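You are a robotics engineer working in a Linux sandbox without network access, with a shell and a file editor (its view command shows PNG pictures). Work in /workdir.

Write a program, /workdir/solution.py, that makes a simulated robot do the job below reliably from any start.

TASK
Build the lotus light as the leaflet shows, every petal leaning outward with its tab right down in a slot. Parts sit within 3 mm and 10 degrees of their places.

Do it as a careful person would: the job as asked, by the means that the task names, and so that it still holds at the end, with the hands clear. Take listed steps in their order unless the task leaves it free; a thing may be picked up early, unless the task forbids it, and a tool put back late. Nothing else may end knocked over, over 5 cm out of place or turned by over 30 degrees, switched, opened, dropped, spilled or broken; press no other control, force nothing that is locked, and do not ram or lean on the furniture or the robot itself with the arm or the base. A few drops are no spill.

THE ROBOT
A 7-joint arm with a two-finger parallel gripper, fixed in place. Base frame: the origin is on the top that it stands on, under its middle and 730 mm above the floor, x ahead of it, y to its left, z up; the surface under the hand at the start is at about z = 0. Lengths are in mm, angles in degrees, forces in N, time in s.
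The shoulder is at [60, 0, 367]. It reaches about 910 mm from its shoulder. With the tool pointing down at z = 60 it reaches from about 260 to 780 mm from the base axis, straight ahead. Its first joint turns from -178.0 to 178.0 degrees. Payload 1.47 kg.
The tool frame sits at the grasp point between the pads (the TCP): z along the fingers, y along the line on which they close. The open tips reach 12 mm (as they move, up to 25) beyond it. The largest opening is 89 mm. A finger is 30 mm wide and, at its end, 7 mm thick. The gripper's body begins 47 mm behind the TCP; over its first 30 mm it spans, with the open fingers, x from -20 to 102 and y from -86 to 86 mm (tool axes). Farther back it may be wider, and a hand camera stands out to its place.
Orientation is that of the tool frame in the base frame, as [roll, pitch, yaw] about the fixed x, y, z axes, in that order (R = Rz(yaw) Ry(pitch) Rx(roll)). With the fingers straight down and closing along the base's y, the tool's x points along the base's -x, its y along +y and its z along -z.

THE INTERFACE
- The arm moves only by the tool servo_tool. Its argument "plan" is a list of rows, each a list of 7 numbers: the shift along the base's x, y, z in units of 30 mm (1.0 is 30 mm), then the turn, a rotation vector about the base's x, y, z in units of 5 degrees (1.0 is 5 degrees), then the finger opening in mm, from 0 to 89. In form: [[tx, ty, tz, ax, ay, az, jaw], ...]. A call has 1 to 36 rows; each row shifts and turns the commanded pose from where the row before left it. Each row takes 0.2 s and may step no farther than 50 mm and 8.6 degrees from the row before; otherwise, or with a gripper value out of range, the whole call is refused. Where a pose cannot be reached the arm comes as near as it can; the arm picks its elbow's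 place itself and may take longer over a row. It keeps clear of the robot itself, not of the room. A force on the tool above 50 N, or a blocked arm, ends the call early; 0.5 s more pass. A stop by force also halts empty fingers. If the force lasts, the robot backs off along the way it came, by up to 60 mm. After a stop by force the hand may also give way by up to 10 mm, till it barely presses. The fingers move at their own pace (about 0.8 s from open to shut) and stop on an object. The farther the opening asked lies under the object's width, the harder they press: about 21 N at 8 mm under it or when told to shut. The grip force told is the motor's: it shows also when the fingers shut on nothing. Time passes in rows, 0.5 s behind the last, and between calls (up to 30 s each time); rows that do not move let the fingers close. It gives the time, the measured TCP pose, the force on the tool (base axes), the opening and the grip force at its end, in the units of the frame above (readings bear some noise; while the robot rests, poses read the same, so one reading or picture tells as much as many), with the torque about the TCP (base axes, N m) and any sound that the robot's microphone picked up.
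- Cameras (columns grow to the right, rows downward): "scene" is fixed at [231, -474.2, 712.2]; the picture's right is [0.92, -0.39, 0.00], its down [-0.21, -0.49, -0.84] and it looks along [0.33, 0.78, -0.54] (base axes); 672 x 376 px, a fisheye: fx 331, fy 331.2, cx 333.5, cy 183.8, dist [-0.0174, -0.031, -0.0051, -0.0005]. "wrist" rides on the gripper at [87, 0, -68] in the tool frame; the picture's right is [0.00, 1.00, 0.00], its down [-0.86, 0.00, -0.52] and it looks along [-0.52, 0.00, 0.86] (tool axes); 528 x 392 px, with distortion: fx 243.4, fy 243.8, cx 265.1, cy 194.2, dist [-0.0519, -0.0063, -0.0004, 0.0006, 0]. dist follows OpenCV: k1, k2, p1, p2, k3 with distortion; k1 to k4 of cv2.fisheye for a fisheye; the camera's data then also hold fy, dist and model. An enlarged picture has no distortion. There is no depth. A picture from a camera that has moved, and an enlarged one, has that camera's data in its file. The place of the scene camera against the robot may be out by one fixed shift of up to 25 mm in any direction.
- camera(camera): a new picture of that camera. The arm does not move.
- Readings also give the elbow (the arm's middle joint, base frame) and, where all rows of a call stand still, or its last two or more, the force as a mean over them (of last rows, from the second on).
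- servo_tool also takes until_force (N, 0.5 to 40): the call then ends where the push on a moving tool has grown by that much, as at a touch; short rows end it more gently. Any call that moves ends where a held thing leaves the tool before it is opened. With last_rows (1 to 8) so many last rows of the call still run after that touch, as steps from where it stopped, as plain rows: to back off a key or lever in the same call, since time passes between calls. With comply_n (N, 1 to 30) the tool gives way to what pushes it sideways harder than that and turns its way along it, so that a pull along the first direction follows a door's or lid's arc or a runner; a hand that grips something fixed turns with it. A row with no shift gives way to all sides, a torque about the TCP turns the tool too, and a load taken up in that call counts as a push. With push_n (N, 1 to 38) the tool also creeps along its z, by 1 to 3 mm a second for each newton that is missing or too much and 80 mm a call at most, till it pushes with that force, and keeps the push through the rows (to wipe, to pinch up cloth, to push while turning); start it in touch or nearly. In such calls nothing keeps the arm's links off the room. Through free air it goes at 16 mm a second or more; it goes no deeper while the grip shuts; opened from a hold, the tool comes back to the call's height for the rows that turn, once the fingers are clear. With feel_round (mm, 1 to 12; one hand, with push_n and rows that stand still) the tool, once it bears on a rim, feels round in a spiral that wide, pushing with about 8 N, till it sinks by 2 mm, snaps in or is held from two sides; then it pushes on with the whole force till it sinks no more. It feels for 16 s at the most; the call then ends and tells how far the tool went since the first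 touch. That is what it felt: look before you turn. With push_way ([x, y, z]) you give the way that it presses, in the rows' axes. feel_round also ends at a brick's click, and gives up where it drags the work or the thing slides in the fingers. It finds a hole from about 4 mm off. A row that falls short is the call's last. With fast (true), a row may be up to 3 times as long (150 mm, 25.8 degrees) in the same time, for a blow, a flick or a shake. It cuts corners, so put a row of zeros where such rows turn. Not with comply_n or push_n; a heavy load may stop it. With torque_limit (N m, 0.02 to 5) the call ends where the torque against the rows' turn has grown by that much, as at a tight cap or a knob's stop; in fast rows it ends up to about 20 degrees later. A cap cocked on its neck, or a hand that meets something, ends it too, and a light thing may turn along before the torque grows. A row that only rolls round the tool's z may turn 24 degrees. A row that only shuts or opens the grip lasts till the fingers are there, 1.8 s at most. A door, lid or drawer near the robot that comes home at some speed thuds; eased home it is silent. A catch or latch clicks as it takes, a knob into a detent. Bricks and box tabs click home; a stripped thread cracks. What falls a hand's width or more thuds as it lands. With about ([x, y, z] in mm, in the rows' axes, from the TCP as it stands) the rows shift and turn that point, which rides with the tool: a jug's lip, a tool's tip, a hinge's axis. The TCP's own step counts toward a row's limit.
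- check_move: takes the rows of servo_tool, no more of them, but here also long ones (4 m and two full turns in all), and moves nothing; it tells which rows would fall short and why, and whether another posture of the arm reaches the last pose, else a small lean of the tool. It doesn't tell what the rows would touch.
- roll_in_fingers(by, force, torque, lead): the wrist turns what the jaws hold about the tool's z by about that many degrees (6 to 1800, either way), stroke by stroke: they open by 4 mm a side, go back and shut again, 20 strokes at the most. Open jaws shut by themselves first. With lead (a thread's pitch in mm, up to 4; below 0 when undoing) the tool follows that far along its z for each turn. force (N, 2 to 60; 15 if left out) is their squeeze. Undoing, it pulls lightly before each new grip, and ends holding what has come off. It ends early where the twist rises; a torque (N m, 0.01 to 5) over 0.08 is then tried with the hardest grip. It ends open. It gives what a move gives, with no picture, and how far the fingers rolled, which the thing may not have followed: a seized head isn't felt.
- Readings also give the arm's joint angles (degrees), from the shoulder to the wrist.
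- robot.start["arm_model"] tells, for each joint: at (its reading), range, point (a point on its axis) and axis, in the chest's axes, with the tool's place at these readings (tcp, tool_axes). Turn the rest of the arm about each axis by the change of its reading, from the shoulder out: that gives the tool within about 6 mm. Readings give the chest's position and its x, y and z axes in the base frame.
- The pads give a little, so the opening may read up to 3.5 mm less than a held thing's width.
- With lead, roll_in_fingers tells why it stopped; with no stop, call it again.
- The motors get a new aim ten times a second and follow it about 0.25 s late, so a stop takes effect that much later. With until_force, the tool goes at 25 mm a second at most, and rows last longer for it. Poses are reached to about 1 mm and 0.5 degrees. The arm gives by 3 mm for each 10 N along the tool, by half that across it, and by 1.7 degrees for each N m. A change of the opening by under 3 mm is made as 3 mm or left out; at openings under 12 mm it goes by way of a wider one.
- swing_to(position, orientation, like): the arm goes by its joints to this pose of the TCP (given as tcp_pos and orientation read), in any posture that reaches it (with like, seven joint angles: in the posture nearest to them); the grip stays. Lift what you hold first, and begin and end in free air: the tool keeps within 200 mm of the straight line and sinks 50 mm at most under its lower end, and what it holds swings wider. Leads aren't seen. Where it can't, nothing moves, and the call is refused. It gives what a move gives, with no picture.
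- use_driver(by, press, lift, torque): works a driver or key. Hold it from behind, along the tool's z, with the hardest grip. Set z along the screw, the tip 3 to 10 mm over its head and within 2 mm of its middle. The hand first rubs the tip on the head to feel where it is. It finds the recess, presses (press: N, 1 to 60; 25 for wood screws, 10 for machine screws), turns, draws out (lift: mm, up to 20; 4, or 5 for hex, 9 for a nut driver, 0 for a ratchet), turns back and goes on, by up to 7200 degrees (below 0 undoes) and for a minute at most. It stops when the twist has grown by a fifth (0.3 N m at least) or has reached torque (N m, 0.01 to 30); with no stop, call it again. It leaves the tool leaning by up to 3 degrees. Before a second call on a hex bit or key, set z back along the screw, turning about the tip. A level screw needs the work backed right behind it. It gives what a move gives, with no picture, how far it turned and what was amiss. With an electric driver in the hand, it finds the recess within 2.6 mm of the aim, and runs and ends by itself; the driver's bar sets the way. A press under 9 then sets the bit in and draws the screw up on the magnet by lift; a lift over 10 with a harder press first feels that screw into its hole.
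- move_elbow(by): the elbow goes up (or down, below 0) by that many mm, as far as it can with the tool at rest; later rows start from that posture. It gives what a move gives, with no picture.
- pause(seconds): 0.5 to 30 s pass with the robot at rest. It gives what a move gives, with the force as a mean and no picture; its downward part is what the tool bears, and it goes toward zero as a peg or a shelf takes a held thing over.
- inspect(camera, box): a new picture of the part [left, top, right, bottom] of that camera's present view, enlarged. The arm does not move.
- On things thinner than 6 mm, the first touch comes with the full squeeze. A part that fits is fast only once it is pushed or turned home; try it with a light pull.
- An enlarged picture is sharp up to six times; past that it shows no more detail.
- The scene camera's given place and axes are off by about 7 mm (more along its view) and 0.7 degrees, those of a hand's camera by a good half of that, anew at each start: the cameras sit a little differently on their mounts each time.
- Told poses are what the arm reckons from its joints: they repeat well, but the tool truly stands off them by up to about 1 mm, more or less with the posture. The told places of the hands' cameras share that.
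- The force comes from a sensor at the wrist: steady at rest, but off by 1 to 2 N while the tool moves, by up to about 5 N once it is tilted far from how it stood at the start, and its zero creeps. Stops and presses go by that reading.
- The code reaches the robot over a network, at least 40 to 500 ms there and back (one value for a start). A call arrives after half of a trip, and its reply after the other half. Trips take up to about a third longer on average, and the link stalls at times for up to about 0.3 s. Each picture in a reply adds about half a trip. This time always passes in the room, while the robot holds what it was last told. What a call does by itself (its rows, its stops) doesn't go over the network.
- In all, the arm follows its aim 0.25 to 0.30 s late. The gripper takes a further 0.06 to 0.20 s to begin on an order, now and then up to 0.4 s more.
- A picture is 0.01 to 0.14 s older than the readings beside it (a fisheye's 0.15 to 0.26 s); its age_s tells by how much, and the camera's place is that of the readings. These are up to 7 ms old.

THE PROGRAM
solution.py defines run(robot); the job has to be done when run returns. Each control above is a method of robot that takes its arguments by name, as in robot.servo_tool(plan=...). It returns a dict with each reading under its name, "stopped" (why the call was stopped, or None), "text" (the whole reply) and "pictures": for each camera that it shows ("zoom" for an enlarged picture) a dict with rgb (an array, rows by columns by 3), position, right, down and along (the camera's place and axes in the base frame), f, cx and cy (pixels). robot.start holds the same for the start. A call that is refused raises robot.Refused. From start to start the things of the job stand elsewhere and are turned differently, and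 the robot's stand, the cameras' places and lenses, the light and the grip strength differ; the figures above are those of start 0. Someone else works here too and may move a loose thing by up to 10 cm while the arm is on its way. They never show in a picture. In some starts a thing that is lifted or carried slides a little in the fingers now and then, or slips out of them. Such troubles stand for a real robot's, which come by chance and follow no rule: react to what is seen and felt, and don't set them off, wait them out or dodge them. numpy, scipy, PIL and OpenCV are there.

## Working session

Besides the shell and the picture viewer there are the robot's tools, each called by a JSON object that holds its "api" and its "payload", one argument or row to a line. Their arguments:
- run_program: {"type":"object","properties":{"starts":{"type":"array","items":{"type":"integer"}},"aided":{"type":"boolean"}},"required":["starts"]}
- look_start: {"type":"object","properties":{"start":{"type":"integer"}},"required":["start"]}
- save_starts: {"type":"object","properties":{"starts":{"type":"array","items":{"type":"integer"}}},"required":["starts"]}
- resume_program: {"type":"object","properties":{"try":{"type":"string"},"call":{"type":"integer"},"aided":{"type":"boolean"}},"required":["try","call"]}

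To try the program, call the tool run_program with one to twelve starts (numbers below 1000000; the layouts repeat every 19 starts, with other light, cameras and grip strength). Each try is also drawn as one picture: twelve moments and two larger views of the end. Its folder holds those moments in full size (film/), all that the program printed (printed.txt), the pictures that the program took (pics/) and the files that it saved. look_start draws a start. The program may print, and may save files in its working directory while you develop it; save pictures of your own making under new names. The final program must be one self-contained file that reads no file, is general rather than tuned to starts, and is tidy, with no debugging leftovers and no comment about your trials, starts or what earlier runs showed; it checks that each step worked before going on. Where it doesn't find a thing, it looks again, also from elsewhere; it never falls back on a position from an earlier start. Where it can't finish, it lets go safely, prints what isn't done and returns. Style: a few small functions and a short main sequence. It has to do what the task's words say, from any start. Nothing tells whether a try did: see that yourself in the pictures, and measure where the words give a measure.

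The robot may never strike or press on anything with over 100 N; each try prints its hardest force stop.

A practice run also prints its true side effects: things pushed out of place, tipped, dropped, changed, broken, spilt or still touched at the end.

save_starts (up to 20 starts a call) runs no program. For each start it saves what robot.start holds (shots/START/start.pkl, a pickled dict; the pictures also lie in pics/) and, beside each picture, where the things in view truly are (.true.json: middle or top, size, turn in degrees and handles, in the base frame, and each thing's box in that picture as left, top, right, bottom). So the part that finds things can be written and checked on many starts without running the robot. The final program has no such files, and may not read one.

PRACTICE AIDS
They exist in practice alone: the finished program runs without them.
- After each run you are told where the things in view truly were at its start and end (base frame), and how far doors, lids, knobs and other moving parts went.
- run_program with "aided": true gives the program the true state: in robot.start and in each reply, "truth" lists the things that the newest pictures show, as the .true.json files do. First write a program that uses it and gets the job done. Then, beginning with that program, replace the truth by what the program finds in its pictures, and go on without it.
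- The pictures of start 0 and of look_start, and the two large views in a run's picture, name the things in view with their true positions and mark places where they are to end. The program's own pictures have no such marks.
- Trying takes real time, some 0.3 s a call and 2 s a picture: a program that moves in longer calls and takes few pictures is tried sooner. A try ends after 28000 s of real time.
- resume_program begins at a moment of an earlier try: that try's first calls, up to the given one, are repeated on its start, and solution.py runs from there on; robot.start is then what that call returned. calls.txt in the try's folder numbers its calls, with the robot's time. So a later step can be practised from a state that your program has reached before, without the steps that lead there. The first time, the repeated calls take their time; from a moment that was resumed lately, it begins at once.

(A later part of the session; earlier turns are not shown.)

```bash
cd /workdir && cat src/d_arm.py src/e_job.py
```

```text
# ---------------------------------------------------------------- the arm and the room

DOWN = turn('y', 180)
HOVER = 190


class Trouble(Exception):
    """A step could not be done."""


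def fingertip(width):
    """How far the fingertips reach beyond the TCP."""
    return np.sqrt(55 ** 2 - (width / 2 - 8.9) ** 2) - 30


def finger_boxes(width):
    tip, y = fingertip(width), width / 2
    one = np.array([[[-15.5, y, tip - 41], [15.5, y + 7, tip]], [[-8, y, tip - 41], [8, y + 13, tip - 9.5]],
                    [[-14, y, tip - 62], [14, y + 24, tip - 28]]])
    other = one * [1, -1, 1]
    return np.r_[one, np.sort(other, axis=1)]


def hand_boxes(width):
    y = width / 2 + 45
    return np.r_[finger_boxes(width), [[[-26, -y, -95], [26, y, -44]], [[-42, -60, -170], [42, 60, -70]],
                                       [[-61, -20, -130], [-28, 20, -80]], [[30, -30, -112], [117, 30, -62]]]]


def hand_points(width):
    """Points on the hand's surface, closest together at the fingertips."""
    counts = [(9, 3, 7), (5, 3, 5), (3, 2, 2)] * 2 + [(3, 5, 3)] * 4
    return np.concatenate([grid(*map(np.linspace, low, high, count))
                           for (low, high), count in zip(hand_boxes(width), counts)])


def solid(T, low, high, is_round=False):
    low, high = np.array(low, float), np.array(high, float)
    return inv(T @ pose((low + high) / 2)), (high - low) / 2, is_round


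def hand_solids(width):
    return [solid(shift(), *box) for box in hand_boxes(width)]


def distance(points, solids):
    """Distance of each point from the nearest of some boxes and upright cylinders."""
    nearest = np.full(points.shape[:-1], np.inf)
    for inverse, half, is_round in solids:
        local = np.abs(placed(inverse, points))
        if is_round:
            local[..., 0], local[..., 1] = norm(local[..., :2], axis=-1), 0
        nearest = np.minimum(nearest, (local - half).max(-1))
    return nearest


def clearance(poses, points, solids):
    """For poses close to each other: how far the points placed by each keep from the solids (12 at most)."""
    near = points[distance(placed(poses.mean(0), points), solids) < 24]
    return distance(placed(poses, near), solids).min(-1, initial=12)


TABLE = solid(shift(), (-2e3, -2e3, -500), (2e3, 2e3, 0))
MOUNT = [solid(shift(), (-170, -137, 0), (140, 218, 104)), solid(shift(-110, 175), (-50, -50, 0), (50, 50, 2e3), True)]
TRUNK = [solid(shift(60), (-75, -75, 0), (75, 75, 300), True), solid(shift(60), (-110, -110, 280), (110, 110, 450), True)]


def furniture(board, leaflet):
    """The walls, the leaflet, and the board with its racks."""
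    racks = [((-75, y - 11, 0), (55, y + 11, 22)) for y in (260, -230)]
    racks += [((-120, y - 11, 0), (100, y + 11, 22)) for y in (370, -330)]
    walls = [((340, -2e3, 0), (900, 2e3, 2e3)), ((-2e3, -900, 0), (2e3, -575, 2e3))]
    return ([solid(board, *box) for box in [((-161, -401, -50), (161, 401, 6))] + racks + walls]
            + [solid(leaflet @ SLOPE, (-5, -216, -260), (335, 216, 5))])


class Arm:
    """Moves the arm and reckons its postures. Stretched upright, its joints turn about z and y by turns."""

    def __init__(self, robot):
        self.robot, self.reading, model = robot, robot.start, robot.start['arm_model']
        chest, self.limits = np.array(robot.start['chest position']), np.array(model['range']).T
        self.axes, self.points = unit(np.array(model['axis'])), np.array(model['point']) + chest
        self.tool = pose(model['tcp'] + chest, Rotation.from_matrix(np.array(model['tool_axes']).T).as_matrix())
        self.tool, self.points = (rows[0] for rows in self.forward(-np.array([model['at']])))
        self.axes = np.eye(3)[[2, 1, 2, 1, 2, 1, 2]]
        self.aim, self.opening, self.slip = self.pose, min(89, self.width), None

    @property
    def pose(self):
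        rotation = Rotation.from_euler('xyz', self.reading['orientation'], degrees=True)
        return pose(self.reading['tcp_pos'], rotation.as_matrix())

    @property
    def width(self):
        return self.reading['width']

    @property
    def joints(self):
        return np.array(self.reading['joint angles'])

    def forward(self, joints):
        """Tool poses and joint places for rows of joint angles."""
        turns = twist(np.concatenate([np.zeros(joints.shape + (3,)), joints[..., None] * self.axes], -1))
        links = pose(self.points) @ turns @ pose(-self.points)
        for i in range(1, 7):
            links[:, i] = links[:, i - 1] @ links[:, i]
        return links[:, 6] @ self.tool, placed(links, self.points[:, None])[:, :, 0]

    def inverse(self, target):
        """Joint angles for a tool pose, two rows for each step of the last joint, and which rows are real."""
        def frame(a, b):
            b = unit(b - dot(a, b) * a)
            return np.stack([a, b, np.cross(a, b)], -1)

        roll, sign = grid(np.arange(-171, 172, 3), (1, -1)).T
        shoulder, elbow, wrist, flange = self.points[[0, 3, 4, 6]]
        moved = target @ inv(self.tool) @ pose(flange) @ turn('z', -roll) @ pose(-flange)
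        upper, fore, reach = elbow - shoulder, wrist - elbow, placed(moved, [wrist])[:, 0] - shoulder
        fold = (norm(reach, axis=1) ** 2 - upper @ upper - fore @ fore) / (2 * norm(upper) * norm(fore))
        bend = np.degrees(np.arccos(fold.clip(-1, 1)) + np.arctan2(*upper[::2]) - np.arctan2(*fore[::2]))
        bent = turn('y', bend)[:, :3, :3]
        before, after = frame(unit(upper + bent @ fore), bent[..., 2]), frame(unit(reach), moved[:, :3, 1])
        square = (-dot(bent[..., 2], before[..., 0]) * dot(moved[:, :3, 1], after[..., 0])
                  / (dot(bent[..., 2], before[..., 1]) * dot(moved[:, :3, 1], after[..., 1]) + 1e-9))[:, 0]
        swivel = turn('x', sign * np.degrees(np.arccos(square.clip(-1, 1))))[:, :3, :3]
        R = after @ swivel @ inv(before)
        W, way = inv(R @ bent) @ moved[:, :3, :3], np.where(R[:, 2, 0] > 0, -1, 1)
        q = np.degrees([np.arctan2(way * R[:, 1, 2], way * R[:, 0, 2]), way * np.arccos(R[:, 2, 2].clip(-1, 1)),
                        np.arctan2(way * R[:, 2, 1], -way * R[:, 2, 0]),
                        np.arctan2(-W[:, 0, 1], W[:, 1, 1]), np.arctan2(-W[:, 2, 0], W[:, 2, 2])])
        return np.c_[q[:3].T, bend, q[3:].T, roll], (np.abs(fold) < 0.98) & (np.abs(square) < 1)

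    def link_gap(self, joints, solids):
        """Least distance of the arm's links from the solids and of its wrist from its own trunk."""
        T, places = self.forward(joints)
        chain = np.concatenate([places[:, [2, 3, 4, 6]], placed(T, [[0, 0, -170]])], 1)
        spheres = np.concatenate([chain[:, :-1] + t * np.diff(chain, axis=1) for t in (0, 0.33, 0.67)], 1)
        return np.minimum(distance(spheres, solids).min(1) - 60, distance(chain[:, 2:], TRUNK).min(1) - 40)

    def postures(self, path, solids, spare=3):
        """Postures for the last pose of a short path, from which all of it can be followed; easy ones first.

        spare: so many degrees are left in each joint, and so many millimetres round each link.
        """
        cost, before = 0, None
        for target in path:
            joints, real = self.inverse(target)
            room = np.c_[joints - self.limits[0], self.limits[1] - joints, np.zeros(len(joints))]
            real &= (room[:, :-1] > spare).all(1) & np.isfinite(cost)
            if before is not None:
                real &= np.abs(joints - before)[:, 3:].max(1) < 35
            if not real.any():
                return []
            room[real, -1] = self.link_gap(joints[real], solids)
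            _, lift, swivel, _, twirl, wrist, _ = np.abs(joints).T
            strain = (swivel * (0.2 + lift / 60) + 0.3 * np.minimum(twirl, 70) + 4 * np.maximum(0, 25 - wrist)
                      + 0.2 * (np.maximum(0, 25 - room) ** 2).sum(1))
            cost, before = np.where(real & (room[:, -1] > spare), np.maximum(cost, strain), np.inf), joints
        cost += 0.1 * np.abs(joints - self.joints).sum(1)
        chosen = []
        for q in joints[cost.argsort()[:np.isfinite(cost).sum()]]:
            if all(np.abs(q - other)[4:].max() > 35 for other in chosen):
                chosen.append(q)
        return chosen

    def trace(self, poses, **guard):
        """Leads the tool through close poses, the first of which stands for the present one."""
        poses = poses @ inv(poses[0]) @ self.aim
        rows = np.c_[np.diff(poses[:, :3, 3], axis=0) / 30, rotation_vector(poses[1:] @ inv(poses[:-1])) / 5,
                     np.full(len(poses) - 1, self.opening)].tolist()
        for first in range(0, len(rows), 36):
            self.note(self.robot.servo_tool(plan=rows[first:first + 36], **guard), poses[-1])
            if self.reading['stopped']:
                break
        self.aim[:3, 3] += 0.4 * (self.pose - self.aim)[:3, 3]

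    def note(self, reading, target):
        """Keeps the outcome of a move, and the place where a held thing seemed to slip."""
        self.reading = reading
        self.aim = self.pose if reading['stopped'] else target.copy()
        if self.slipped:
            self.slip = self.pose[:3, 3]

    @property
    def slipped(self):
        return 'left the tool' in (self.reading['stopped'] or '')

    def move(self, target, opening=None, step=45, **guard):
        """Goes straight to the target."""
        self.opening = self.opening if opening is None else float(opening)
        for _ in range(3):
            way = np.r_[(target - self.aim)[:3, 3], rotation_vector(target @ inv(self.aim))]
            count = int(max(norm(way[:3]) / step, norm(way[3:]) / 8)) + 1
            steps = twist(np.linspace(0, way, count + 1))
            self.trace(pose(self.aim[:3, 3] + steps[:, :3, 3], steps[:, :3, :3] @ self.aim[:3, :3]), **guard)
            if not self.slipped:
                break

    def grip(self, opening):
        self.move(self.aim, opening)

    def settle(self):
        """Waits till the fingers have come to rest; a springy part makes them hunt for a while."""
        widths = [self.width]
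        while len(widths) < 3 or np.ptp(widths[-3:]) > 0.6 and len(widths) < 12:
            self.reading = self.robot.pause(seconds=0.5)
            widths.append(self.width)

    def load(self):
        """The downward force on the tool at rest."""
        self.reading = self.robot.pause(seconds=0.7)
        return -self.reading['mean force'][2]

    def can_reach(self, target):
        """Whether the arm, from its present posture, can go straight to the target."""
        row = [*((target - self.aim)[:3, 3] / 12 / 30).tolist(), 0, 0, 0, self.opening]
        return 'fall short' not in self.robot.check_move(plan=[row] * 12)['text']

    def swing(self, joints):
        """Goes by the joints to a posture; tells whether the robot took the order."""
        target = self.forward(joints[None])[0][0]
        angles = Rotation.from_matrix(target[:3, :3]).as_euler('xyz', degrees=True)
        try:
            self.note(self.robot.swing_to(position=target[:3, 3].tolist(), orientation=angles.tolist(),
                                          like=joints.tolist()), target)
        except self.robot.Refused:
            return False
        if norm((self.pose - target)[:3, 3]) > 20 and not self.slipped:
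            raise Trouble('the arm was stopped on its way')
        return not self.slipped

    def glide(self, start, goal):
        """Goes evenly in all joints from posture to posture, by swings short enough to keep to that path."""
        way = np.abs(goal - start).max()
        if way > 90 or not self.swing(goal):
            if way < 10:
                raise Trouble('the arm did not get to its next place')
            self.glide(start, (start + goal) / 2)
            self.glide((start + goal) / 2, goal)

    def travel(self, goal, solids, load):
        """Goes to a posture by the shortest of some routes that keeps clear of the solids."""
        def drawn_in(joints, shoulder):
            wrist = self.forward(joints[None])[1][0, 4] - self.points[0]
            return np.r_[np.degrees(np.arctan2(wrist[1], wrist[0])), shoulder, 0, 135, joints[4:]]

        def gap(stops):
            joints = np.concatenate([np.linspace(a, b, 25) for a, b in zip(stops, stops[1:])])
            tool = placed(self.forward(joints)[0], points)
            return min(self.link_gap(joints, solids).min(), distance(tool, solids + TRUNK).min())

        start, points = self.joints, np.r_[hand_points(self.width)[::3], load]
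        routes = [[start, goal]]
        for shoulder in (-10, -30, -50):
            first, last = drawn_in(start, shoulder), drawn_in(goal, shoulder)
            routes += [[start, *stops, goal] for stops in ([(first + last) / 2], [first], [last], [first, last])]
        routes.sort(key=lambda stops: np.abs(np.diff(stops, axis=0)).max(1).sum() + 20 * len(stops))
        at_ends = min(gap([start, start]), gap([goal, goal]))
        for margin in (min(25, at_ends - 2), min(5, at_ends - 5)):
            for stops in routes:
                if gap(stops) > margin:
                    for leg in zip(stops, stops[1:]):
                        self.glide(*leg)
                    return
        raise Trouble('the arm found no way to its next place')


def raised(T, height):
    return shift(z=height) @ T


def hovering(T):
    return raised(T, max(HOVER - T[2, 3], 0))


def lean(hand):
    return np.degrees(np.arccos(np.clip(-hand[2, 2], -1, 1)))

# ---------------------------------------------------------------- looking

class Bench:
    """What is known of the workplace, and the looks that keep it up to date."""

    def __init__(self, robot):
        self.arm = Arm(robot)
        self.eye = Eye(robot.start['pictures']['wrist'], robot.start['tcp_pos'])
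        self.fixed, self.loose, self.seated = [TABLE] + MOUNT, [], []
        self.board = self.leaflet = self.base = self.held = self.hold = self.focus = None
        self.searched, self.setbacks, self.fumbles = [], 0, 0

    def solids(self):
        if self.base is None:
            return self.fixed
        return self.fixed + [solid(self.base, (-65, -65, -20), (65, 65, 0), True),
                             solid(self.base, (-85, -85, -20), (85, 85, -14), True)]

    def things(self, but=None):
        """Each known part with its pose."""
        return ([thing for thing in self.loose if thing is not but]
                + [(part, self.base @ seat @ part.settled) for part, seat in self.seated])

    def free_seats(self, part):
        """The empty seats for a part, those far from the robot first."""
        free = [seat for seat in SEATS[part] if all(norm((seat - taken)[:3, 3]) > 5 for _, taken in self.seated)]
        return sorted(free, key=lambda seat: -round(norm((self.base @ seat)[:2, 3])))

    def gap(self, hands, width, but=None):
        """Least room round the hand on its way straight down to each of some nearby poses."""
        points, boxes = hand_points(width), hand_solids(width)
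        near = [placed(T, part.cloud) for part, T in self.things(but) if norm((T - hands[0])[:2, 3]) < 230]
        near, gap = np.concatenate(near + [np.zeros((0, 3))]), np.full(len(hands), np.inf)
        for height in (0, 10, 22, 36, 60):
            if gap.max() > -2:
                above = raised(hands, height)
                gap = np.min([gap, clearance(above, points, self.solids() + TRUNK), clearance(inv(above), near, boxes)], 0)
        return gap

    def postures(self, hand, spare=3):
        """Postures above this pose from which the hand can go straight down to it."""
        top = hovering(hand)
        return self.arm.postures([hand, pose((hand + top)[:3, 3] / 2, hand[:3, :3]), top], self.solids(), spare)

    def travel(self, joints):
        """Rises clear of the parts, then swings to a posture."""
        if self.arm.pose[2, 3] < HOVER - 5:
            self.arm.move(hovering(self.arm.aim))
        load = placed(self.held[1], self.held[0].cloud[::20]) if self.held else np.zeros((0, 3))
        self.arm.travel(joints, self.solids() + [solid(shift(), (-2e3, -2e3, 0), (2e3, 2e3, 95))], load)

    def approach(self, hand):
        """Goes to a place above this pose; tells whether the hand can go down to it from there."""
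        for joints in self.postures(hand)[:3]:
            with suppress(Trouble):
                self.travel(joints)
                if self.arm.can_reach(hand):
                    return True
        return False

    def photo(self, point, radius):
        """An enlarged picture of what lies within a radius of a point."""
        eye, hand = self.eye, self.arm.pose
        local = placed(inv(hand @ self.camera_in_hand), point)[0]
        half = eye.size / 2 * np.clip(2 * eye.f * radius / norm(local) / eye.size[1], 1 / 6, 1)
        middle = np.clip(local[:2] / local[2] * eye.f + eye.middle, half, eye.size - half)
        reply = self.arm.robot.inspect(camera='wrist', box=np.r_[middle - half, middle + half].tolist())
        return View(reply['pictures']['zoom'], hand, self.arm.width, eye)

    @cached_property
    def camera_in_hand(self):
        start = self.arm.robot.start
        rotation = Rotation.from_euler('xyz', start['orientation'], degrees=True).as_matrix()
        picture = start['pictures']['wrist']
        return inv(pose(start['tcp_pos'], rotation)) @ pose(picture['position'], camera_axes(picture))

    def look(self, point, radius, away, headings, count, leans=(15, 0, 30, -15)):
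        """Pictures of a point from the first few headings that the arm can take."""
        views, taken = [], []
        ray = self.camera_in_hand[:3, 3] + away * np.array([-0.26, 0, 0.966])
        for heading, lean in product(headings, leans):
            if len(views) == count or any(abs((heading - other + 180) % 360 - 180) < 40 for other in taken):
                continue
            hand = pose(point) @ turn('z', heading) @ turn('y', -lean) @ DOWN @ pose(-ray)
            postures = self.gap(hand[None], 60)[0] > 10 and self.arm.postures([hand], self.solids(), 8)
            if postures:
                with suppress(Trouble):
                    self.travel(postures[0])
                    views.append(self.photo(point, radius))
                    taken.append(heading)
        return views

    def find_workplace(self):
        """Finds the base, the board and the leaflet, and learns the camera's errors."""
        self.arm.grip(20)
        views = []
        for headings in ((-55, 0, 55), (-85, -28, 28, 85)):
            for heading in headings:
                self.travel(np.array([heading, -29, 0, 127, 0, 72, 0], float))
                views.append(self.photo(placed(self.arm.pose @ self.camera_in_hand, [0, 0, 400])[0], 400))
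            self.eye.grey = board_hue(views)
            self.base = find_base(views)
            if self.base is not None:
                break
        else:
            raise Trouble('the lotus base was not found')
        self.map_room(views)
        self.calibrate()
        self.map_room(views)

    def map_room(self, views):
        x, y = self.base[:2, 3]
        seeds = [shift(x, y) @ turn('z', yaw) @ shift(35) for yaw in range(-90, 90, 6)]
        board = search(BOARD, seeds, views, (25, 25, 0, 0, 0, 3), rounds=14)[0]
        self.board = board @ turn('z', 180 * (board[:2, 0] @ board[:2, 3] < 0))
        seeds = [self.board @ shift(175, y) for y in range(-150, 151, 25)]
        self.leaflet = search(LEAFLET, seeds, views, (10, 12, 0, 0, 0, 1.5))[0]
        self.track_board(views, (10, 10, 0, 0, 0, 2))

    def track_board(self, views, doubt=(2, 2, 0, 0, 0, 0.3)):
        self.board = refine(BOARD, self.board, views, doubt, reaches=(16, 12, 8, 5))[0]
        self.fixed = [TABLE] + MOUNT + furniture(self.board, self.leaflet)

    def calibrate(self):
        """Finds the camera's true mount and the base's pose from looks round the base."""
        centre = self.base[:3, 3]
        headings = np.degrees(np.arctan2(centre[1], centre[0])) + np.array([-140, -65, 65, 140, 180, 100, -100, 20, -20])
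        views = self.look(centre, 80, 250, headings, 4, leans=(12, 0, -12))
        views += self.look(centre, 80, 250, headings[::-1], 2, leans=(-14, 28))
        fits = []
        for view in views:
            seeds = fits[:1] and [fits[0][1]] or [self.base @ turn('z', yaw) for yaw in range(0, 72, 6)]
            T = search(BASE, seeds, [view], (4, 4, 2, 0, 0, 2))[0]
            T, quality = refine(BASE, T, [view], (5, 5, 5, 1, 1, 3))
            if quality > 0.5:
                fits.append((view, T))
        if len(fits) < 3:
            raise Trouble('the slots of the base could not be made out')
        marks, mount, base = BASE.edges[0][::7], self.eye.mount, fits[0][1]
        base = shift(*base[:2, 3], 26) @ turn('z', rotation_vector(base)[2])
        pixels = [view.project(placed(T, marks)) for view, T in fits]

        def misfit(x):
            self.eye.mount, self.base = mount @ twist(x[:6]), base @ shift(*x[6:9]) @ turn('z', x[9])
            errors = [view.project(placed(self.base, marks)) - seen for (view, _), seen in zip(fits, pixels)]
            return np.r_[np.ravel(errors) / 2, x[:6] / [5, 5, 5, 1, 1, 1], x[8] / 0.1]
        self.cal = misfit(least_squares(misfit, np.zeros(10), diff_step=None, x_scale=[1, 1, 1, .2, .2, .2, 1, 1, 1, 1]).x)

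    def survey(self, spot):
        """Looks at the table round a spot and notes what lies there."""
        spot, facing = np.r_[spot[:2], 25], rotation_vector(self.board)[2] - 90
        views = self.look(spot, 185, 400, facing + np.array([-55, 0, 55, -95, 95, -135, 135, 180]), 3)
        self.loose = [(part, T) for part, T in self.loose if norm(T[:2, 3] - spot[:2]) > 170]
        self.searched.append(spot)
        if len(views) < 2:
            return
        self.track_board(views)
        if norm(spot - self.base[:3, 3]) < 60:
            self.review(views)
        cloud = spot + grid(range(-230, 231, 7), range(-230, 231, 7), range(-16, 45, 15))
        cloud = cloud[(distance(cloud, self.solids()) > 0) & (placed(inv(self.board), cloud)[:, 1] < 590)]
        for part in SEATS:
            known = self.things() + [(LEAFLET, self.leaflet)]
            self.loose += [(part, T) for T in detect(part, views, cloud, known, self.solids())]
        DEBUG('survey', spot, [[p.name, inv(self.board) @ T] for p, T in self.loose])

    def review(self, views):
        """Finds the base anew, and which of its seats are properly filled."""
        if not self.track_base(views):
            flower, around = Flower(self.seated), grid(range(-120, 121, 15), range(-120, 121, 15), [0])
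            seeds = np.concatenate([pose(around) @ self.base @ turn('z', yaw) for yaw in range(-36, 36, 9)])
            seeds = search(flower, seeds[np.argsort(-match(flower, seeds, views))[:8]], views, (6, 6, 0, 0, 0, 4), 3)
            T, quality = best(refine(flower, T, views, (5, 5, 0.5, 0, 0, 4)) for T in seeds)
            DEBUG('  found base', inv(self.base) @ T, quality)
            if quality < 0.4:
                raise Trouble('the lotus base was lost from view')
            self.base = T
        seats = [(LIGHT, SEATS[LIGHT][0])] + [(part, seat) for part in (PINK, WHITE) for seat in SEATS[part]]
        self.seated = [(part, seat) for part, seat in seats if match(part, self.base @ seat, views) > 0.2]
        for view in views:  # each view is brought in line with the flower as a whole
            T, quality = refine(Flower(self.seated), self.base, [view], (2, 2, 2, 0.3, 0.3, 1), self.loose)
            if quality > 0.5:
                view.told = self.base @ inv(T) @ view.told
        self.seated = [(part, seat) for part, seat in self.seated if self.sits(part, seat, views)]

    def track_base(self, views):
        """Corrects the base's pose by its own edges, else by those of its parts; tells whether it was seen."""
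        held = [(self.held[0], self.arm.pose @ self.held[1])] if self.held else []
        for shape, others in ((BASE, self.things()), (Flower(self.seated), self.loose)):
            T, quality = refine(shape, self.base, views, (1.5, 1.5, 0.4, 0.1, 0.1, 1), others + held)
            DEBUG('  base', inv(self.base) @ T, quality)
            if quality > 0.55:
                self.base = T
                return True
        return False

    def sits(self, part, seat, views):
        """Whether the pictures show a part right down in its seat."""
        home = self.base @ seat @ part.settled
        others = [(BASE, self.base)] + [(kind, T) for kind, T in self.things() if norm((T - home)[:3, 3]) > 5]
        fits = [refine(part, raised(home, height), views, (0.7, 0.7, 2, 2, 3, 2), others) for height in (0, 5)]
        T, quality = best(fits)
        off = inv(home) @ T
        DEBUG('  sits', part.name, off, quality)
        return quality > 0.45 and norm(off[:3, 3]) < 2.2 and norm(rotation_vector(off)) < 7

    def measure_held(self, view=None):
        """Corrects where the held part is in the hand; without a view, from scratch by a close look at it.

        A petal narrows to the fingers' opening, so its width in the picture tells how far away it is.
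        """
        (part, before), hand, width = self.held, self.arm.pose, self.arm.width
        squeeze, others = min(1, width / part.width) if part.soft else 1, [(BASE, self.base)] + self.things()

        def fit(start, doubt=(5, 1, 5, 4, 8, 4, 0.003), reaches=REACHES):
            T, quality = refine(part, start, [view], doubt, others, squeeze, reaches)
            x, y, z = placed(inv(hand) @ T, part.centre)[0]
            return T, quality * (abs(x) < 22 and abs(y) < 2.5 and z < fingertip(width) + 3)

        if view:
            fits = [fit(hand @ before, (0.7, 0.7, 0.7, 2, 4, 2, 0.015), REACHES[first:]) for first in (0, 3)]
            if best(fits)[1] < 0.7:
                fits.append(fit(fit(hand @ before)[0]))
        else:
            view = self.photo(placed(hand @ before, (0, 0, 10))[0], 42)
            seeds = [hand @ before @ pivot(part, angle) for angle in range(-48, 49, 8)]
            fits = map(fit, [*seeds, *search(part, seeds, [view], (5, 0.3, 5, 3, 6, 3), keep=5)])
            fits = [fit(fit(T)[0]) for T, _ in sorted(fits, key=lambda pair: -pair[1])[:3]]
        T, quality = best(fits)
        DEBUG('  held', inv(hand @ before) @ T, quality, self.arm.width, self.arm.reading['finger_force'])
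        if quality < 0.5:
            raise Trouble(f'the {part.name} could not be made out in the fingers')
        self.held = part, inv(hand) @ T


def pivot(part, angle):
    """A turn of a part about the line between the points where it is held."""
    return pose(part.centre) @ turn('y', angle) @ pose(-part.centre)


def board_hue(views):
    """The hue of the dark board, which is the darkest of the table round the robot."""
    table = grid(range(150, 650, 10), range(-600, 600, 10), [6])
    table = table[(norm(table, axis=1) < 650) & (distance(table, MOUNT) > 70)]
    samples = np.concatenate([sample(np.dstack([view.chroma, view.contrast[..., 0], view.clear]), view.project(table))
                              for view in views])
    samples = samples[samples[:, 3] > 0.99]
    return np.median(samples[samples[:, 2] < np.percentile(samples[:, 2], 25), :2], axis=0)


def find_base(views):
    places = pose(grid(range(100, 750, 15), range(-650, 650, 15), [26]))
    T = search(BASE, places[np.argsort(-match(BASE, places, views))[:5]], views, (8, 8, 0, 0, 0, 20))[0]
    return T if max(match(BASE, T, [view]) for view in views) > 0.5 else None


def detect(part, views, cloud, known, solids):
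    """Poses of the parts of one kind that stand out at these candidate points."""
    def blot(shape, T):
        for view in views:
            outline = cv2.convexHull(np.int32(view.project(placed(T, shape.cloud)).clip(-9999, 9999)))
            cv2.fillConvexPoly(view.colours[part.colour], outline, 0.5)

    def is_free(T):
        apart = all(norm(placed(T, part.centre) - placed(U, kind.centre)) > 12 for kind, U in others)
        return apart and distance(placed(T, part.cloud), solids).min() > -(part.sunk + 4) and T[2, 3] > -3

    def grounded(T):
        sunk = -distance(placed(T, part.cloud[part.cloud[:, 2] > -0.1]), solids).min()
        return raised(T, sunk if 0 < sunk < 5 else 0)

    for shape, T in known:
        blot(shape, T)
    found = []
    for _ in range(14):
        heat = np.array([sample(cv2.blur(v.colours[part.colour], (9, 9)), v.project(cloud), 0.5) for v in views])
        heat = heat.mean(0) + heat.min(0)
        if heat.max() < 1.25:
            break
        peak = cloud[heat.argmax()]
        cloud = cloud[norm(cloud - peak, axis=1) > 20]
        seeds = [pose(peak) @ attitude @ pose(-part.centre) for attitude in part.attitudes]
        others = known + [(part, T) for T in found]
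        fits = [refine(part, T, views, (5, 5, 5, 10, 10, 10), others)
                for T in search(part, seeds, views, (7, 7, 7, 10, 10, 10), keep=3, rounds=10)]
        T, quality = best((T, quality * is_free(T)) for T, quality in fits)
        DEBUG('detect', part.name, peak, T, [q for _, q in fits], match(part, T, views))
        if quality > 0.5 and match(part, T, views) > 0.25:
            found.append(grounded(T))
            blot(part, T)
    return found
```

```bash
cd /workdir && cat src/f_plan.py
```

```text
# ---------------------------------------------------------------- choosing a grasp

PAD_SPOTS = grid((-12, -8.5, -5, 0, 6), (3, 4.5, 6, 9))


def ways(bench, thing, goals, options, slack):
    """Holds and grasps that leave the hand room where a part lies and at one of the goals, each with its merit.

    options: (cost, hold, turn of the hand about the hold) to choose from.
    slack: by so much the fingers may cut into their usual margin where the part lies.
    """
    def worth(gap):
        return np.where(gap > 0.6, 0.35 * np.log(gap.clip(0.6, 4)), -np.inf)

    (part, T), (side, depth) = thing, PAD_SPOTS.T
    firmness = np.log(depth) + 0.5 * np.log(np.minimum(15.5 - np.abs(side), 9))
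    tilts = [lean(T @ hold.frame @ attitude @ DOWN) for _, hold, attitude in options]
    options = [(cost + hold.cost + (tilt / 50) ** 2 + 0.3 * bench.setbacks * RANDOM.random(), hold, attitude)
               for (cost, hold, attitude), tilt in zip(options, tilts) if tilt < 63]
    for cost, hold, attitude in sorted(options, key=lambda option: option[0]):
        grasps = hold.frame @ attitude @ DOWN @ pose(np.c_[-side, 0 * side, depth - fingertip(hold.width)])
        fits = clearance(inv(grasps), part.cloud, hand_solids(hold.width + 1.5)) > -slack
        merit = np.where(fits, firmness - cost, -np.inf)
        if fits.any():
            merit += worth(bench.gap(T @ grasps, hold.opening, thing) + slack)
            merit[bench.gap(T @ grasps, hold.opening) + slack < 0.6] = -np.inf
        if np.isinf(merit.max()) or not bench.postures(T @ grasps[merit.argmax()], 7):
            continue
        for goal in goals:
            if lean(goal @ grasps[0]) < 78:
                total = merit + worth(bench.gap(goal @ grasps, 0.9 * hold.width, thing))
                grasp = grasps[total.argmax()]
                if np.isfinite(total.max()) and bench.postures(goal @ grasp, 10) and bench.postures(T @ grasp, 5):
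                    yield (hold, grasp), total.max()
                    break


def ways_to_seat(bench, thing, slack=0):
    """Grasps that let the camera watch the part go into its seat."""
    part = thing[0]
    options = [(((angle + 5) / 32) ** 2, part.holds[0], spin @ turn('y', -angle))
               for spin, angle in product(part.spins, part.leans)]
    return ways(bench, thing, [bench.base @ seat for seat in bench.free_seats(part)], options, slack)


def ways_to_rest(bench, thing, slack):
    """Any grasps by which the part can be laid down handier."""
    part = thing[0]
    options = [(0, hold, spin @ turn('y', angle) @ turn('z', flip))
               for hold, spin, angle, flip in product(part.holds, part.spins, range(0, 360, 10), (0, 180))]
    return ways(bench, thing, resting_poses(bench, part), options, slack)


def resting_poses(bench, part):
    """Poses just above free places on the board, where the part comes to lie handy for its seat."""
    def above(place, tilt):
        T = place @ turn('y', tilt) @ pose(-part.centre)
        return raised(T, 9 - placed(T, part.cloud)[:, 2].min())

    def handy(place):
        taken = [placed(T, kind.centre)[0] for kind, T in bench.things()]
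        return (all(norm(other - place[:3, 3]) > 85 for other in taken)
                and distance(place[:3, 3] + ring(50, 10), bench.solids()).min() > 0
                and any(ways_to_seat(bench, (part, raised(above(place, part.rests[0]), -3)))))

    spots = placed(bench.board, grid(range(-100, 101, 50), (-165, -120, -60, 0, 60, 120, 185), [0]))
    spots = sorted(spots, key=lambda spot: abs(norm(spot) - 430))
    places = [pose(spot) @ turn('z', np.degrees(np.arctan2(spot[1], spot[0])) + yaw)
              for spot in spots for yaw in (90, -90, 135, -135, 45, -45)]
    places = list(islice(filter(handy, places), 4))
    return [above(place, tilt) for tilt in part.rests for place in places]


def choose(bench, part):
    """The next part of this kind to pick up, with hold and grasp; first those on the base, then upright ones."""
    def rank(thing):
        off_base = norm((thing[1] - bench.base)[:2, 3]) > 90
        return 6 * off_base + round(-3 * thing[1][2, 2]) + 0.3 * bench.setbacks * RANDOM.random()

    things = sorted((thing for thing in bench.loose if thing[0] is part), key=rank)
    for slack, planner, thing in product((0, 0.8, 1.6)[bench.setbacks % 2:], (ways_to_seat, ways_to_rest), things):
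        bench.focus = thing[1][:3, 3]
        options = list(islice(planner(bench, thing, slack), 6))
        if options:
            return (thing, *best(options)[0])
    raise Trouble(f'no way was found to take hold of a {part.name}')
```

```bash
cd /workdir && cat src/g_steps.py; cat dev/z_dev.py dev/z_log.py dev/z_full.py; cat dev/res.sh dev/lg.sh dev/f.sh dev/v.py dev/off.py dev/ed.py
```

```text
# ---------------------------------------------------------------- the steps of the job

def find(bench, part):
    """Looks for all loose parts of a kind, first where the kit keeps them, then all over the table."""
    kept = {LIGHT: (60, -60), PINK: (-5, 310), WHITE: (-5, -280)}[part]
    elsewhere = sorted(product((-180, 40), (-440, -220, 220, 440)), key=lambda spot: norm(np.subtract(spot, kept)))
    for x, y in [kept, inv(bench.board)[:2] @ bench.base[:, 3], *elsewhere, (-180, 0), (140, 0)]:
        spot = placed(bench.board, (x, y, 25))[0]
        known = sum(kind is part for kind, _ in bench.things())
        if known < part.count and all(norm(spot - other) > 60 for other in bench.searched):
            bench.survey(spot)
    if not any(kind is part for kind, _ in bench.loose):
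        raise Trouble(f'no {part.name} was found')


def close_on(arm, part, hold):
    """Takes hold. A petal's blade is to be held lightly bent, which narrows its tab; if it springs flat, anew."""
    for tries_left in (2, 1, 0):
        arm.grip(max(hold.width - 10, 0))
        arm.settle()
        DEBUG('  closed', arm.width, arm.reading['finger_force'], arm.reading['force'])
        if not (part.soft and hold is part.holds[0] and tries_left and arm.reading['finger_force'] > 12):
            return
        arm.grip(hold.width + 4)


def check_held(bench):
    part = bench.held[0]
    DEBUG('  grip', bench.arm.opening, bench.arm.width, bench.arm.reading['finger_force'])
    if bench.arm.reading['finger_force'] < 0.8:
        bench.held = None
        bench.focus = bench.arm.pose[:3, 3] if bench.arm.slip is None else bench.arm.slip
        raise Trouble(f'the {part.name} is not in the fingers')


def look_at_held(bench):
    """Checks the grip and finds the part in the fingers; tells whether it has stayed as it was."""
    check_held(bench)
    part, before = bench.held
    if bench.hold is part.holds[0]:
        bench.measure_held()
    return norm(placed(before, part.cloud) - placed(bench.held[1], part.cloud), axis=1).max() < 5


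def draw_out(bench, unloaded):
    """Lifts the gripped part a little. A tab that sticks in its slot would take the board along."""
    arm, part, start = bench.arm, bench.held[0], bench.arm.aim
    arm.move(raised(start, 18), step=3)
    DEBUG('  load', arm.load() - unloaded)
    if arm.load() - unloaded > 1.2:
        arm.move(start, step=2)
        release(bench)
        raise Trouble(f'the {part.name} did not come free')


def pick(bench, thing, hold, grasp):
    """Takes a part from above, after two looks to see that it still lies there."""
    arm, (part, T) = bench.arm, thing
    if not bench.approach(T @ grasp):
        raise Trouble(f'the {part.name} is out of reach')
    others = bench.things(thing) + [(BASE, bench.base)]
    for height in (HOVER - (T @ grasp)[2, 3], 45):
        arm.move(raised(T @ grasp, height), hold.opening)
        T, quality = refine(part, T, [bench.photo(placed(T, (8, 0, 20))[0], 52)], (1, 1, 0.7, 1, 1, 1), others)
        DEBUG('  seen', inv(thing[1]) @ T, quality)
        if quality < 0.5:
            raise Trouble(f'the {part.name} is no longer where it was')
    unloaded = arm.load()
    arm.move(T @ grasp, until_force=3)
    if norm((arm.pose - T @ grasp)[:3, 3]) > 2.5:
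        raise Trouble(f'the fingers met something on the way to the {part.name}')
    bench.loose = [other for other in bench.loose if other is not thing]
    close_on(arm, part, hold)
    in_hand = inv(arm.pose) @ T
    in_hand[1, 3] -= (in_hand @ hold.frame)[1, 3]  # the jaws centre what they grip
    bench.held, bench.hold, bench.fumbles, arm.slip = (part, in_hand), hold, 0, None
    draw_out(bench, unloaded)
    arm.move(hovering(arm.aim))
    look_at_held(bench)


def carry(bench, goals):
    """Brings the held part above the first goal that the hand has room at; gives its number."""
    for index, goal in enumerate(goals):
        hand = goal @ inv(bench.held[1])
        if lean(hand) < 80 and bench.gap(hand[None], 0.83 * bench.hold.width)[0] > -0.5 and bench.approach(hand):
            if not look_at_held(bench):
                raise Trouble(f'the {bench.held[0].name} has slid in the fingers')
            return index
    return None


def release(bench):
    arm = bench.arm
    arm.grip(bench.hold.opening - 2)
    bench.held = None
    arm.move(raised(arm.aim, 40), step=12)


def foot_offset(bench, seat):
    """Looks at the held part and its seat; gives where the part's foot is from the seat's mouth."""
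    part = bench.held[0]
    check_held(bench)
    mouth = bench.base @ seat @ shift(z=part.sunk - part.tab)
    view = bench.photo(placed(mouth, (4, 0, 14))[0], 44)
    bench.measure_held(view)
    bench.track_base([view])
    foot = bench.arm.pose @ bench.held[1] @ shift(z=-part.tab)
    DEBUG('  foot', inv(bench.base @ seat @ shift(z=part.sunk - part.tab)) @ foot, bench.arm.reading['force'])
    return (inv(bench.base @ seat) @ foot)[:3, 3] - (0, 0, part.sunk - part.tab)


def lower(bench, seat, height, **manner):
    """Brings the held part in line with its seat, with its foot so high above the seat's mouth."""
    part, in_hand = bench.held
    bench.arm.move(raised(bench.base @ seat, part.sunk + height) @ inv(in_hand), **manner)


def enter(bench, seat):
    """Lines the held part up over its seat by eye, dips it in and pushes it home; tells whether it got there."""
    sunk = bench.held[0].sunk
    for _ in range(3):
        lower(bench, seat, 2.5, step=6)
        if norm(foot_offset(bench, seat)[:2]) < 0.9:
            break
    for depth, step, force in ((4, 1.5, 3), (sunk + 1.5, 3, 3), (sunk + 1.5, 2, 6)):
        lower(bench, seat, -depth, step=step, until_force=force)
        offset = foot_offset(bench, seat)
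        if offset[2] > -1.2 or norm(offset[:2]) > 2.5:
            return False
        if offset[2] < 1.5 - sunk:
            return True
    return False


def insert(bench, seat):
    """Puts the held part right down into the seat below it, lets go and checks it."""
    arm, part = bench.arm, bench.held[0]
    bench.focus = bench.base[:3, 3]
    if not bench.track_base([bench.photo(bench.base[:3, 3], 85)]):
        raise Trouble('the base is no longer where it was')
    lower(bench, seat, 14)
    foot_offset(bench, seat)
    for outward in (-0.2, -0.9, 0.5, -1.6, 1.2):
        if enter(bench, seat @ shift(outward)):
            break
        arm.move(raised(arm.aim, 6), step=3)
    else:
        raise Trouble(f'the {part.name} did not go into its seat')
    DEBUG('  home', inv(bench.base @ seat) @ arm.pose @ bench.held[1], arm.reading['force'], arm.width, arm.reading['finger_force'])
    release(bench)
    views = [bench.photo(placed(bench.base @ seat, (4, 0, 22))[0], 55)]
    bench.seated.append((part, seat))
    bench.track_base(views)
    if not bench.sits(part, seat, views):
        bench.seated.pop()
        raise Trouble(f'the {part.name} does not sit right')


def lay_down(bench):
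    """Lays the held part on a free place of the board."""
    arm, part = bench.arm, bench.held[0]
    goals = resting_poses(bench, part)
    index = carry(bench, goals)
    if index is None:
        raise Trouble(f'no place was found to lay the {part.name} down')
    hand = goals[index] @ inv(bench.held[1])
    arm.move(raised(hand, 25))
    arm.move(hand, until_force=3)
    release(bench)
    bench.survey(goals[index][:3, 3])


def place(bench):
    """Seats the held part if the camera can watch it go in; else lays it down for a better grasp."""
    part, in_hand = bench.held
    angle = np.degrees(np.arctan2(-in_hand[0, 2], -in_hand[2, 2]))
    watched = not part.soft or (bench.hold is part.holds[0] and in_hand[1, 1] > 0.9
                                and part.leans[0] - 8 < angle < part.leans[-1] + 6)
    seats = bench.free_seats(part) if watched and bench.fumbles < 3 else []
    index = carry(bench, [bench.base @ seat for seat in seats])
    DEBUG('place', part.name, angle, watched, index)
    if index is None:
        bench.setbacks, bench.searched = bench.setbacks + 1, []
        lay_down(bench)
    else:
        insert(bench, seats[index])
        bench.setbacks = 0


def recover(bench):
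    """After a mishap: frees the hand and looks afresh at the place of the work."""
    bench.setbacks, bench.fumbles, bench.searched = bench.setbacks + 1, bench.fumbles + 1, []
    if bench.held is None and bench.arm.opening < 48:
        bench.arm.grip(48)
    with suppress(Trouble):
        bench.survey(bench.base[:3, 3] if norm((bench.focus - bench.base[:3, 3])[:2]) < 110 else bench.focus)


def missing(bench):
    return [part for part in SEATS for _ in range(part.count - sum(kind is part for kind, _ in bench.seated))]


def build(bench):
    """Seats part after part in the leaflet's order, until a last look shows them all in place."""
    bench.focus = bench.base[:3, 3]
    for _ in range(50):
        if not missing(bench) or bench.setbacks > 9:
            return
        try:
            if bench.held is None:
                find(bench, missing(bench)[0])
                thing, hold, grasp = choose(bench, missing(bench)[0])
                DEBUG('PICK', thing[0].name, inv(bench.board) @ thing[1], 'hold', [h is hold for h in thing[0].holds].index(True), inv(grasp) @ hold.frame @ DOWN, 'lean', lean(thing[1] @ grasp), time.process_time())
                pick(bench, thing, hold, grasp)
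            place(bench)
            if not missing(bench):
                bench.survey(bench.base[:3, 3])
        except Trouble as trouble:
            print(f'Looking again: {trouble}.')
            recover(bench)


def run(robot):
    bench = Bench(robot)
    try:
        bench.find_workplace()
        build(bench)
        if bench.held:
            lay_down(bench)
    except Trouble as trouble:
        print(f'Stopped: {trouble}.')
    bench.arm.move(hovering(bench.arm.aim))
    left = ', '.join(part.name for part in missing(bench))
    print(f'Not in place: {left}.' if left else 'The lotus light is built.')

import pickle, time
np.set_printoptions(precision=2, suppress=True, linewidth=200)
def show(a):
    if isinstance(a,np.ndarray) and a.shape==(4,4): return f'{a[:3,3].round(2)}<{Rotation.from_matrix(a[:3,:3]).as_euler("ZYX",degrees=True).round(1)}'
    if isinstance(a,(float,np.floating)): return f'{a:.2f}'
    if isinstance(a,list): return '['+' '.join(map(show,a))+']'
    return str(a)
LOG=[None]
def DEBUG(*a): print(*map(show,a),file=LOG[0],flush=True)
LOG[0]=open('log.txt','w')
_print=print
def print(*a,**k):
    _print(*a,**k)
    if not k: _print('!!',*a,file=LOG[0],flush=True)
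_photo=Bench.photo; _n=[0]
def photo(self,point,radius):
    v=_photo(self,point,radius); _n[0]+=1
    pickle.dump(dict(rgb=np.uint8(v.rgb),hand=v.hand,width=v.width,told=v.told,f=v.f,middle=v.middle,mount=self.eye.mount,grey=self.eye.grey,base=self.base,board=self.board,point=point,held=self.held and (self.held[0].name,self.held[1]),things=[(p.name,T) for p,T in self.things()],t=self.arm.reading['t']),open(f'v{_n[0]:03d}.pkl','wb')); DEBUG('photo',_n[0],self.arm.reading['t'],v.hand)
    return v
Bench.photo=photo
_swing=Arm.swing
def swing(self,q):
    q0=self.joints; ok=_swing(self,q); e=np.abs(self.joints-q)[[1,3,4,5,6]].max()
    if not ok or e>12 or self.reading['stopped']: DEBUG('SWING',ok,q.round(),q0.round(),self.joints.round(),self.reading['stopped'])
    return ok
Arm.swing=swing
_trace=Arm.trace
def trace(self,P,**k):
    T=P[-1]@inv(P[0])@self.aim; _trace(self,P,**k); e=norm((self.pose-T)[:3,3]); s=self.reading['stopped']
    if s or e>2: DEBUG('  move',self.reading['t'],'short by',(self.pose-T)[:3,3],(s or '')[:70],[l[:150] for l in self.reading['text'].split('\n') if 'reach' in l or 'short' in l])
Arm.trace=trace
_cr=Arm.can_reach
def can_reach(self,T):
    ok=_cr(self,T); DEBUG('  reach',ok,self.joints.round()); return ok
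Arm.can_reach=can_reach
_fw=Bench.find_workplace
def fw(b):
    _fw(b); DEBUG('base',b.base,'board',b.board,'leaflet',inv(b.board)@b.leaflet,'mount',b.eye.mount,'grey',b.eye.grey,'rms',np.sqrt(np.mean(b.cal[:-7]**2))*2,b.cal[-7:])
    pickle.dump(dict(base=b.base,board=b.board,leaflet=b.leaflet,start={k:v for k,v in b.arm.robot.start.items()}),open('state.pkl','wb'))
Bench.find_workplace=fw
#!/bin/sh
for r in "$@"; do for d in /workdir/runs/$r*; do echo "== $(basename $d): picks $(grep -c PICK $d/log.txt) laydowns $(grep -c 'place.*None' $d/log.txt) rigid $(grep '  home' $d/log.txt | awk '$NF>12' | wc -l) dips $(grep -c 'move.*short by.* [3-9]\.[0-9 ]*\] stopped.*changed' $d/log.txt) swingF $(grep -c 'SWING False' $d/log.txt)"; grep -n "!!\|SWING True\|blocked\|would meet\|reach False" $d/log.txt | cut -c1-150; done; done
#!/bin/sh
# brief log
for r in "$@"; do for d in /workdir/runs/$r*; do echo "== $d"; grep "!!\|PICK\|^place\|SWING True\|short by.*\(blocked\|50 N\|above\)" $d/log.txt | cut -c1-170; done; done
#!/bin/sh
# f.sh RUN from to [extra grep -v]
echo "== $1"; grep -n "" /workdir/runs/$1/log.txt | grep -v "survey\|detect\|SWING False\|  grip${4:+\\|$4}" | awk -F: -v a=$2 -v b=$3 '$1>=a && $1<=b' | sed 's/; the commanded pose is//; s/the force on the tool changed by as much as was aske/force/; s/ \[\]$//; s/  */ /g' | cut -c1-170
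from vis import *
run=sys.argv[1]; ids=[]
for a in sys.argv[2].split(','):
    a=a.split('-'); ids+=range(int(a[0]),int(a[-1])+1)
mode=sys.argv[3] if len(sys.argv)>3 else 'o'; tiles=[]; d0=glob.glob(f'/workdir/runs/{run}*')[0]
for i in ids:
    v=loadv(f'{d0}/v{i:03d}.pkl'); d=v.d
    try: n=pickle.load(open(f'{d0}/v{i+1:03d}.pkl','rb'))
    except Exception: n=d
    if 'r' in mode: tiles.append(label(bgr(v),i))
    if 'o' in mode:
        items=[(NAMES[k],T) for k,T in d['things']]+([(BASE,n['base'])] if n['base'] is not None else [])
        im=draw(v,items); h=n['held'] or d['held']
        if h and d['held']: im=draw(v,[(NAMES[h[0]],v.hand@h[1])],im,min(1,(v.width+1)/NAMES[h[0]].width))
        tiles.append(label(im,i))
    if 'c' in mode: tiles.append(cmap(v))
    if 'f' in mode: tiles.append(np.uint8(255*np.dstack([v.colours['cream'],v.colours['flame'],v.colours['flame']])))
n=int(sys.argv[4]) if len(sys.argv)>4 else 3
sheet(tiles,n,k=min(1,3.3/n))
from vis import *
def bench_of(run,k=None):
    d0=glob.glob(f'/workdir/runs/{run}*')[0]; st=pickle.load(open(d0+'/state.pkl','rb'))
    class R: start=st['start']
    b=Bench(R); b.base=st['base']; b.board=st['board']; b.leaflet=st['leaflet']; b.fixed=[TABLE]+MOUNT+furniture(b.board,b.leaflet); b.dir=d0
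    if k:
        v=loadv(f'{d0}/v{k:03d}.pkl'); d=v.d; b.base=d['base']; b.view=v; b.eye.mount=d['mount']; b.eye.grey=d['grey']
        for n,T in d['things']:
            s=[s for s in SEATS[NAMES[n]] if np.abs(b.base@s@NAMES[n].settled-T).max()<1e-6 or np.abs(b.base@s-T).max()<1e-6]
            if s: b.seated.append((NAMES[n],s[0]))
            else: b.loose.append((NAMES[n],T))
        if d['held']: b.held=(NAMES[d['held'][0]],d['held'][1])
        b.arm.reading=dict(b.arm.reading,tcp_pos=v.hand[:3,3],orientation=Rotation.from_matrix(v.hand[:3,:3]).as_euler('xyz',degrees=True),width=v.width)
    return b
def sub(p,*pairs):
    p='/workdir/src/'+p; s=open(p).read()
    for a,b in zip(pairs[::2],pairs[1::2]):
        assert s.count(a)==1,(p,a,s.count(a))
        s=s.replace(a,b)
    open(p,'w').write(s)
def cut(p,a,b,new):
    p='/workdir/src/'+p; s=open(p).read(); i=s.index(a); j=s.index(b,i) if b else len(s); open(p,'w').write(s[:i]+new+s[j:])
```

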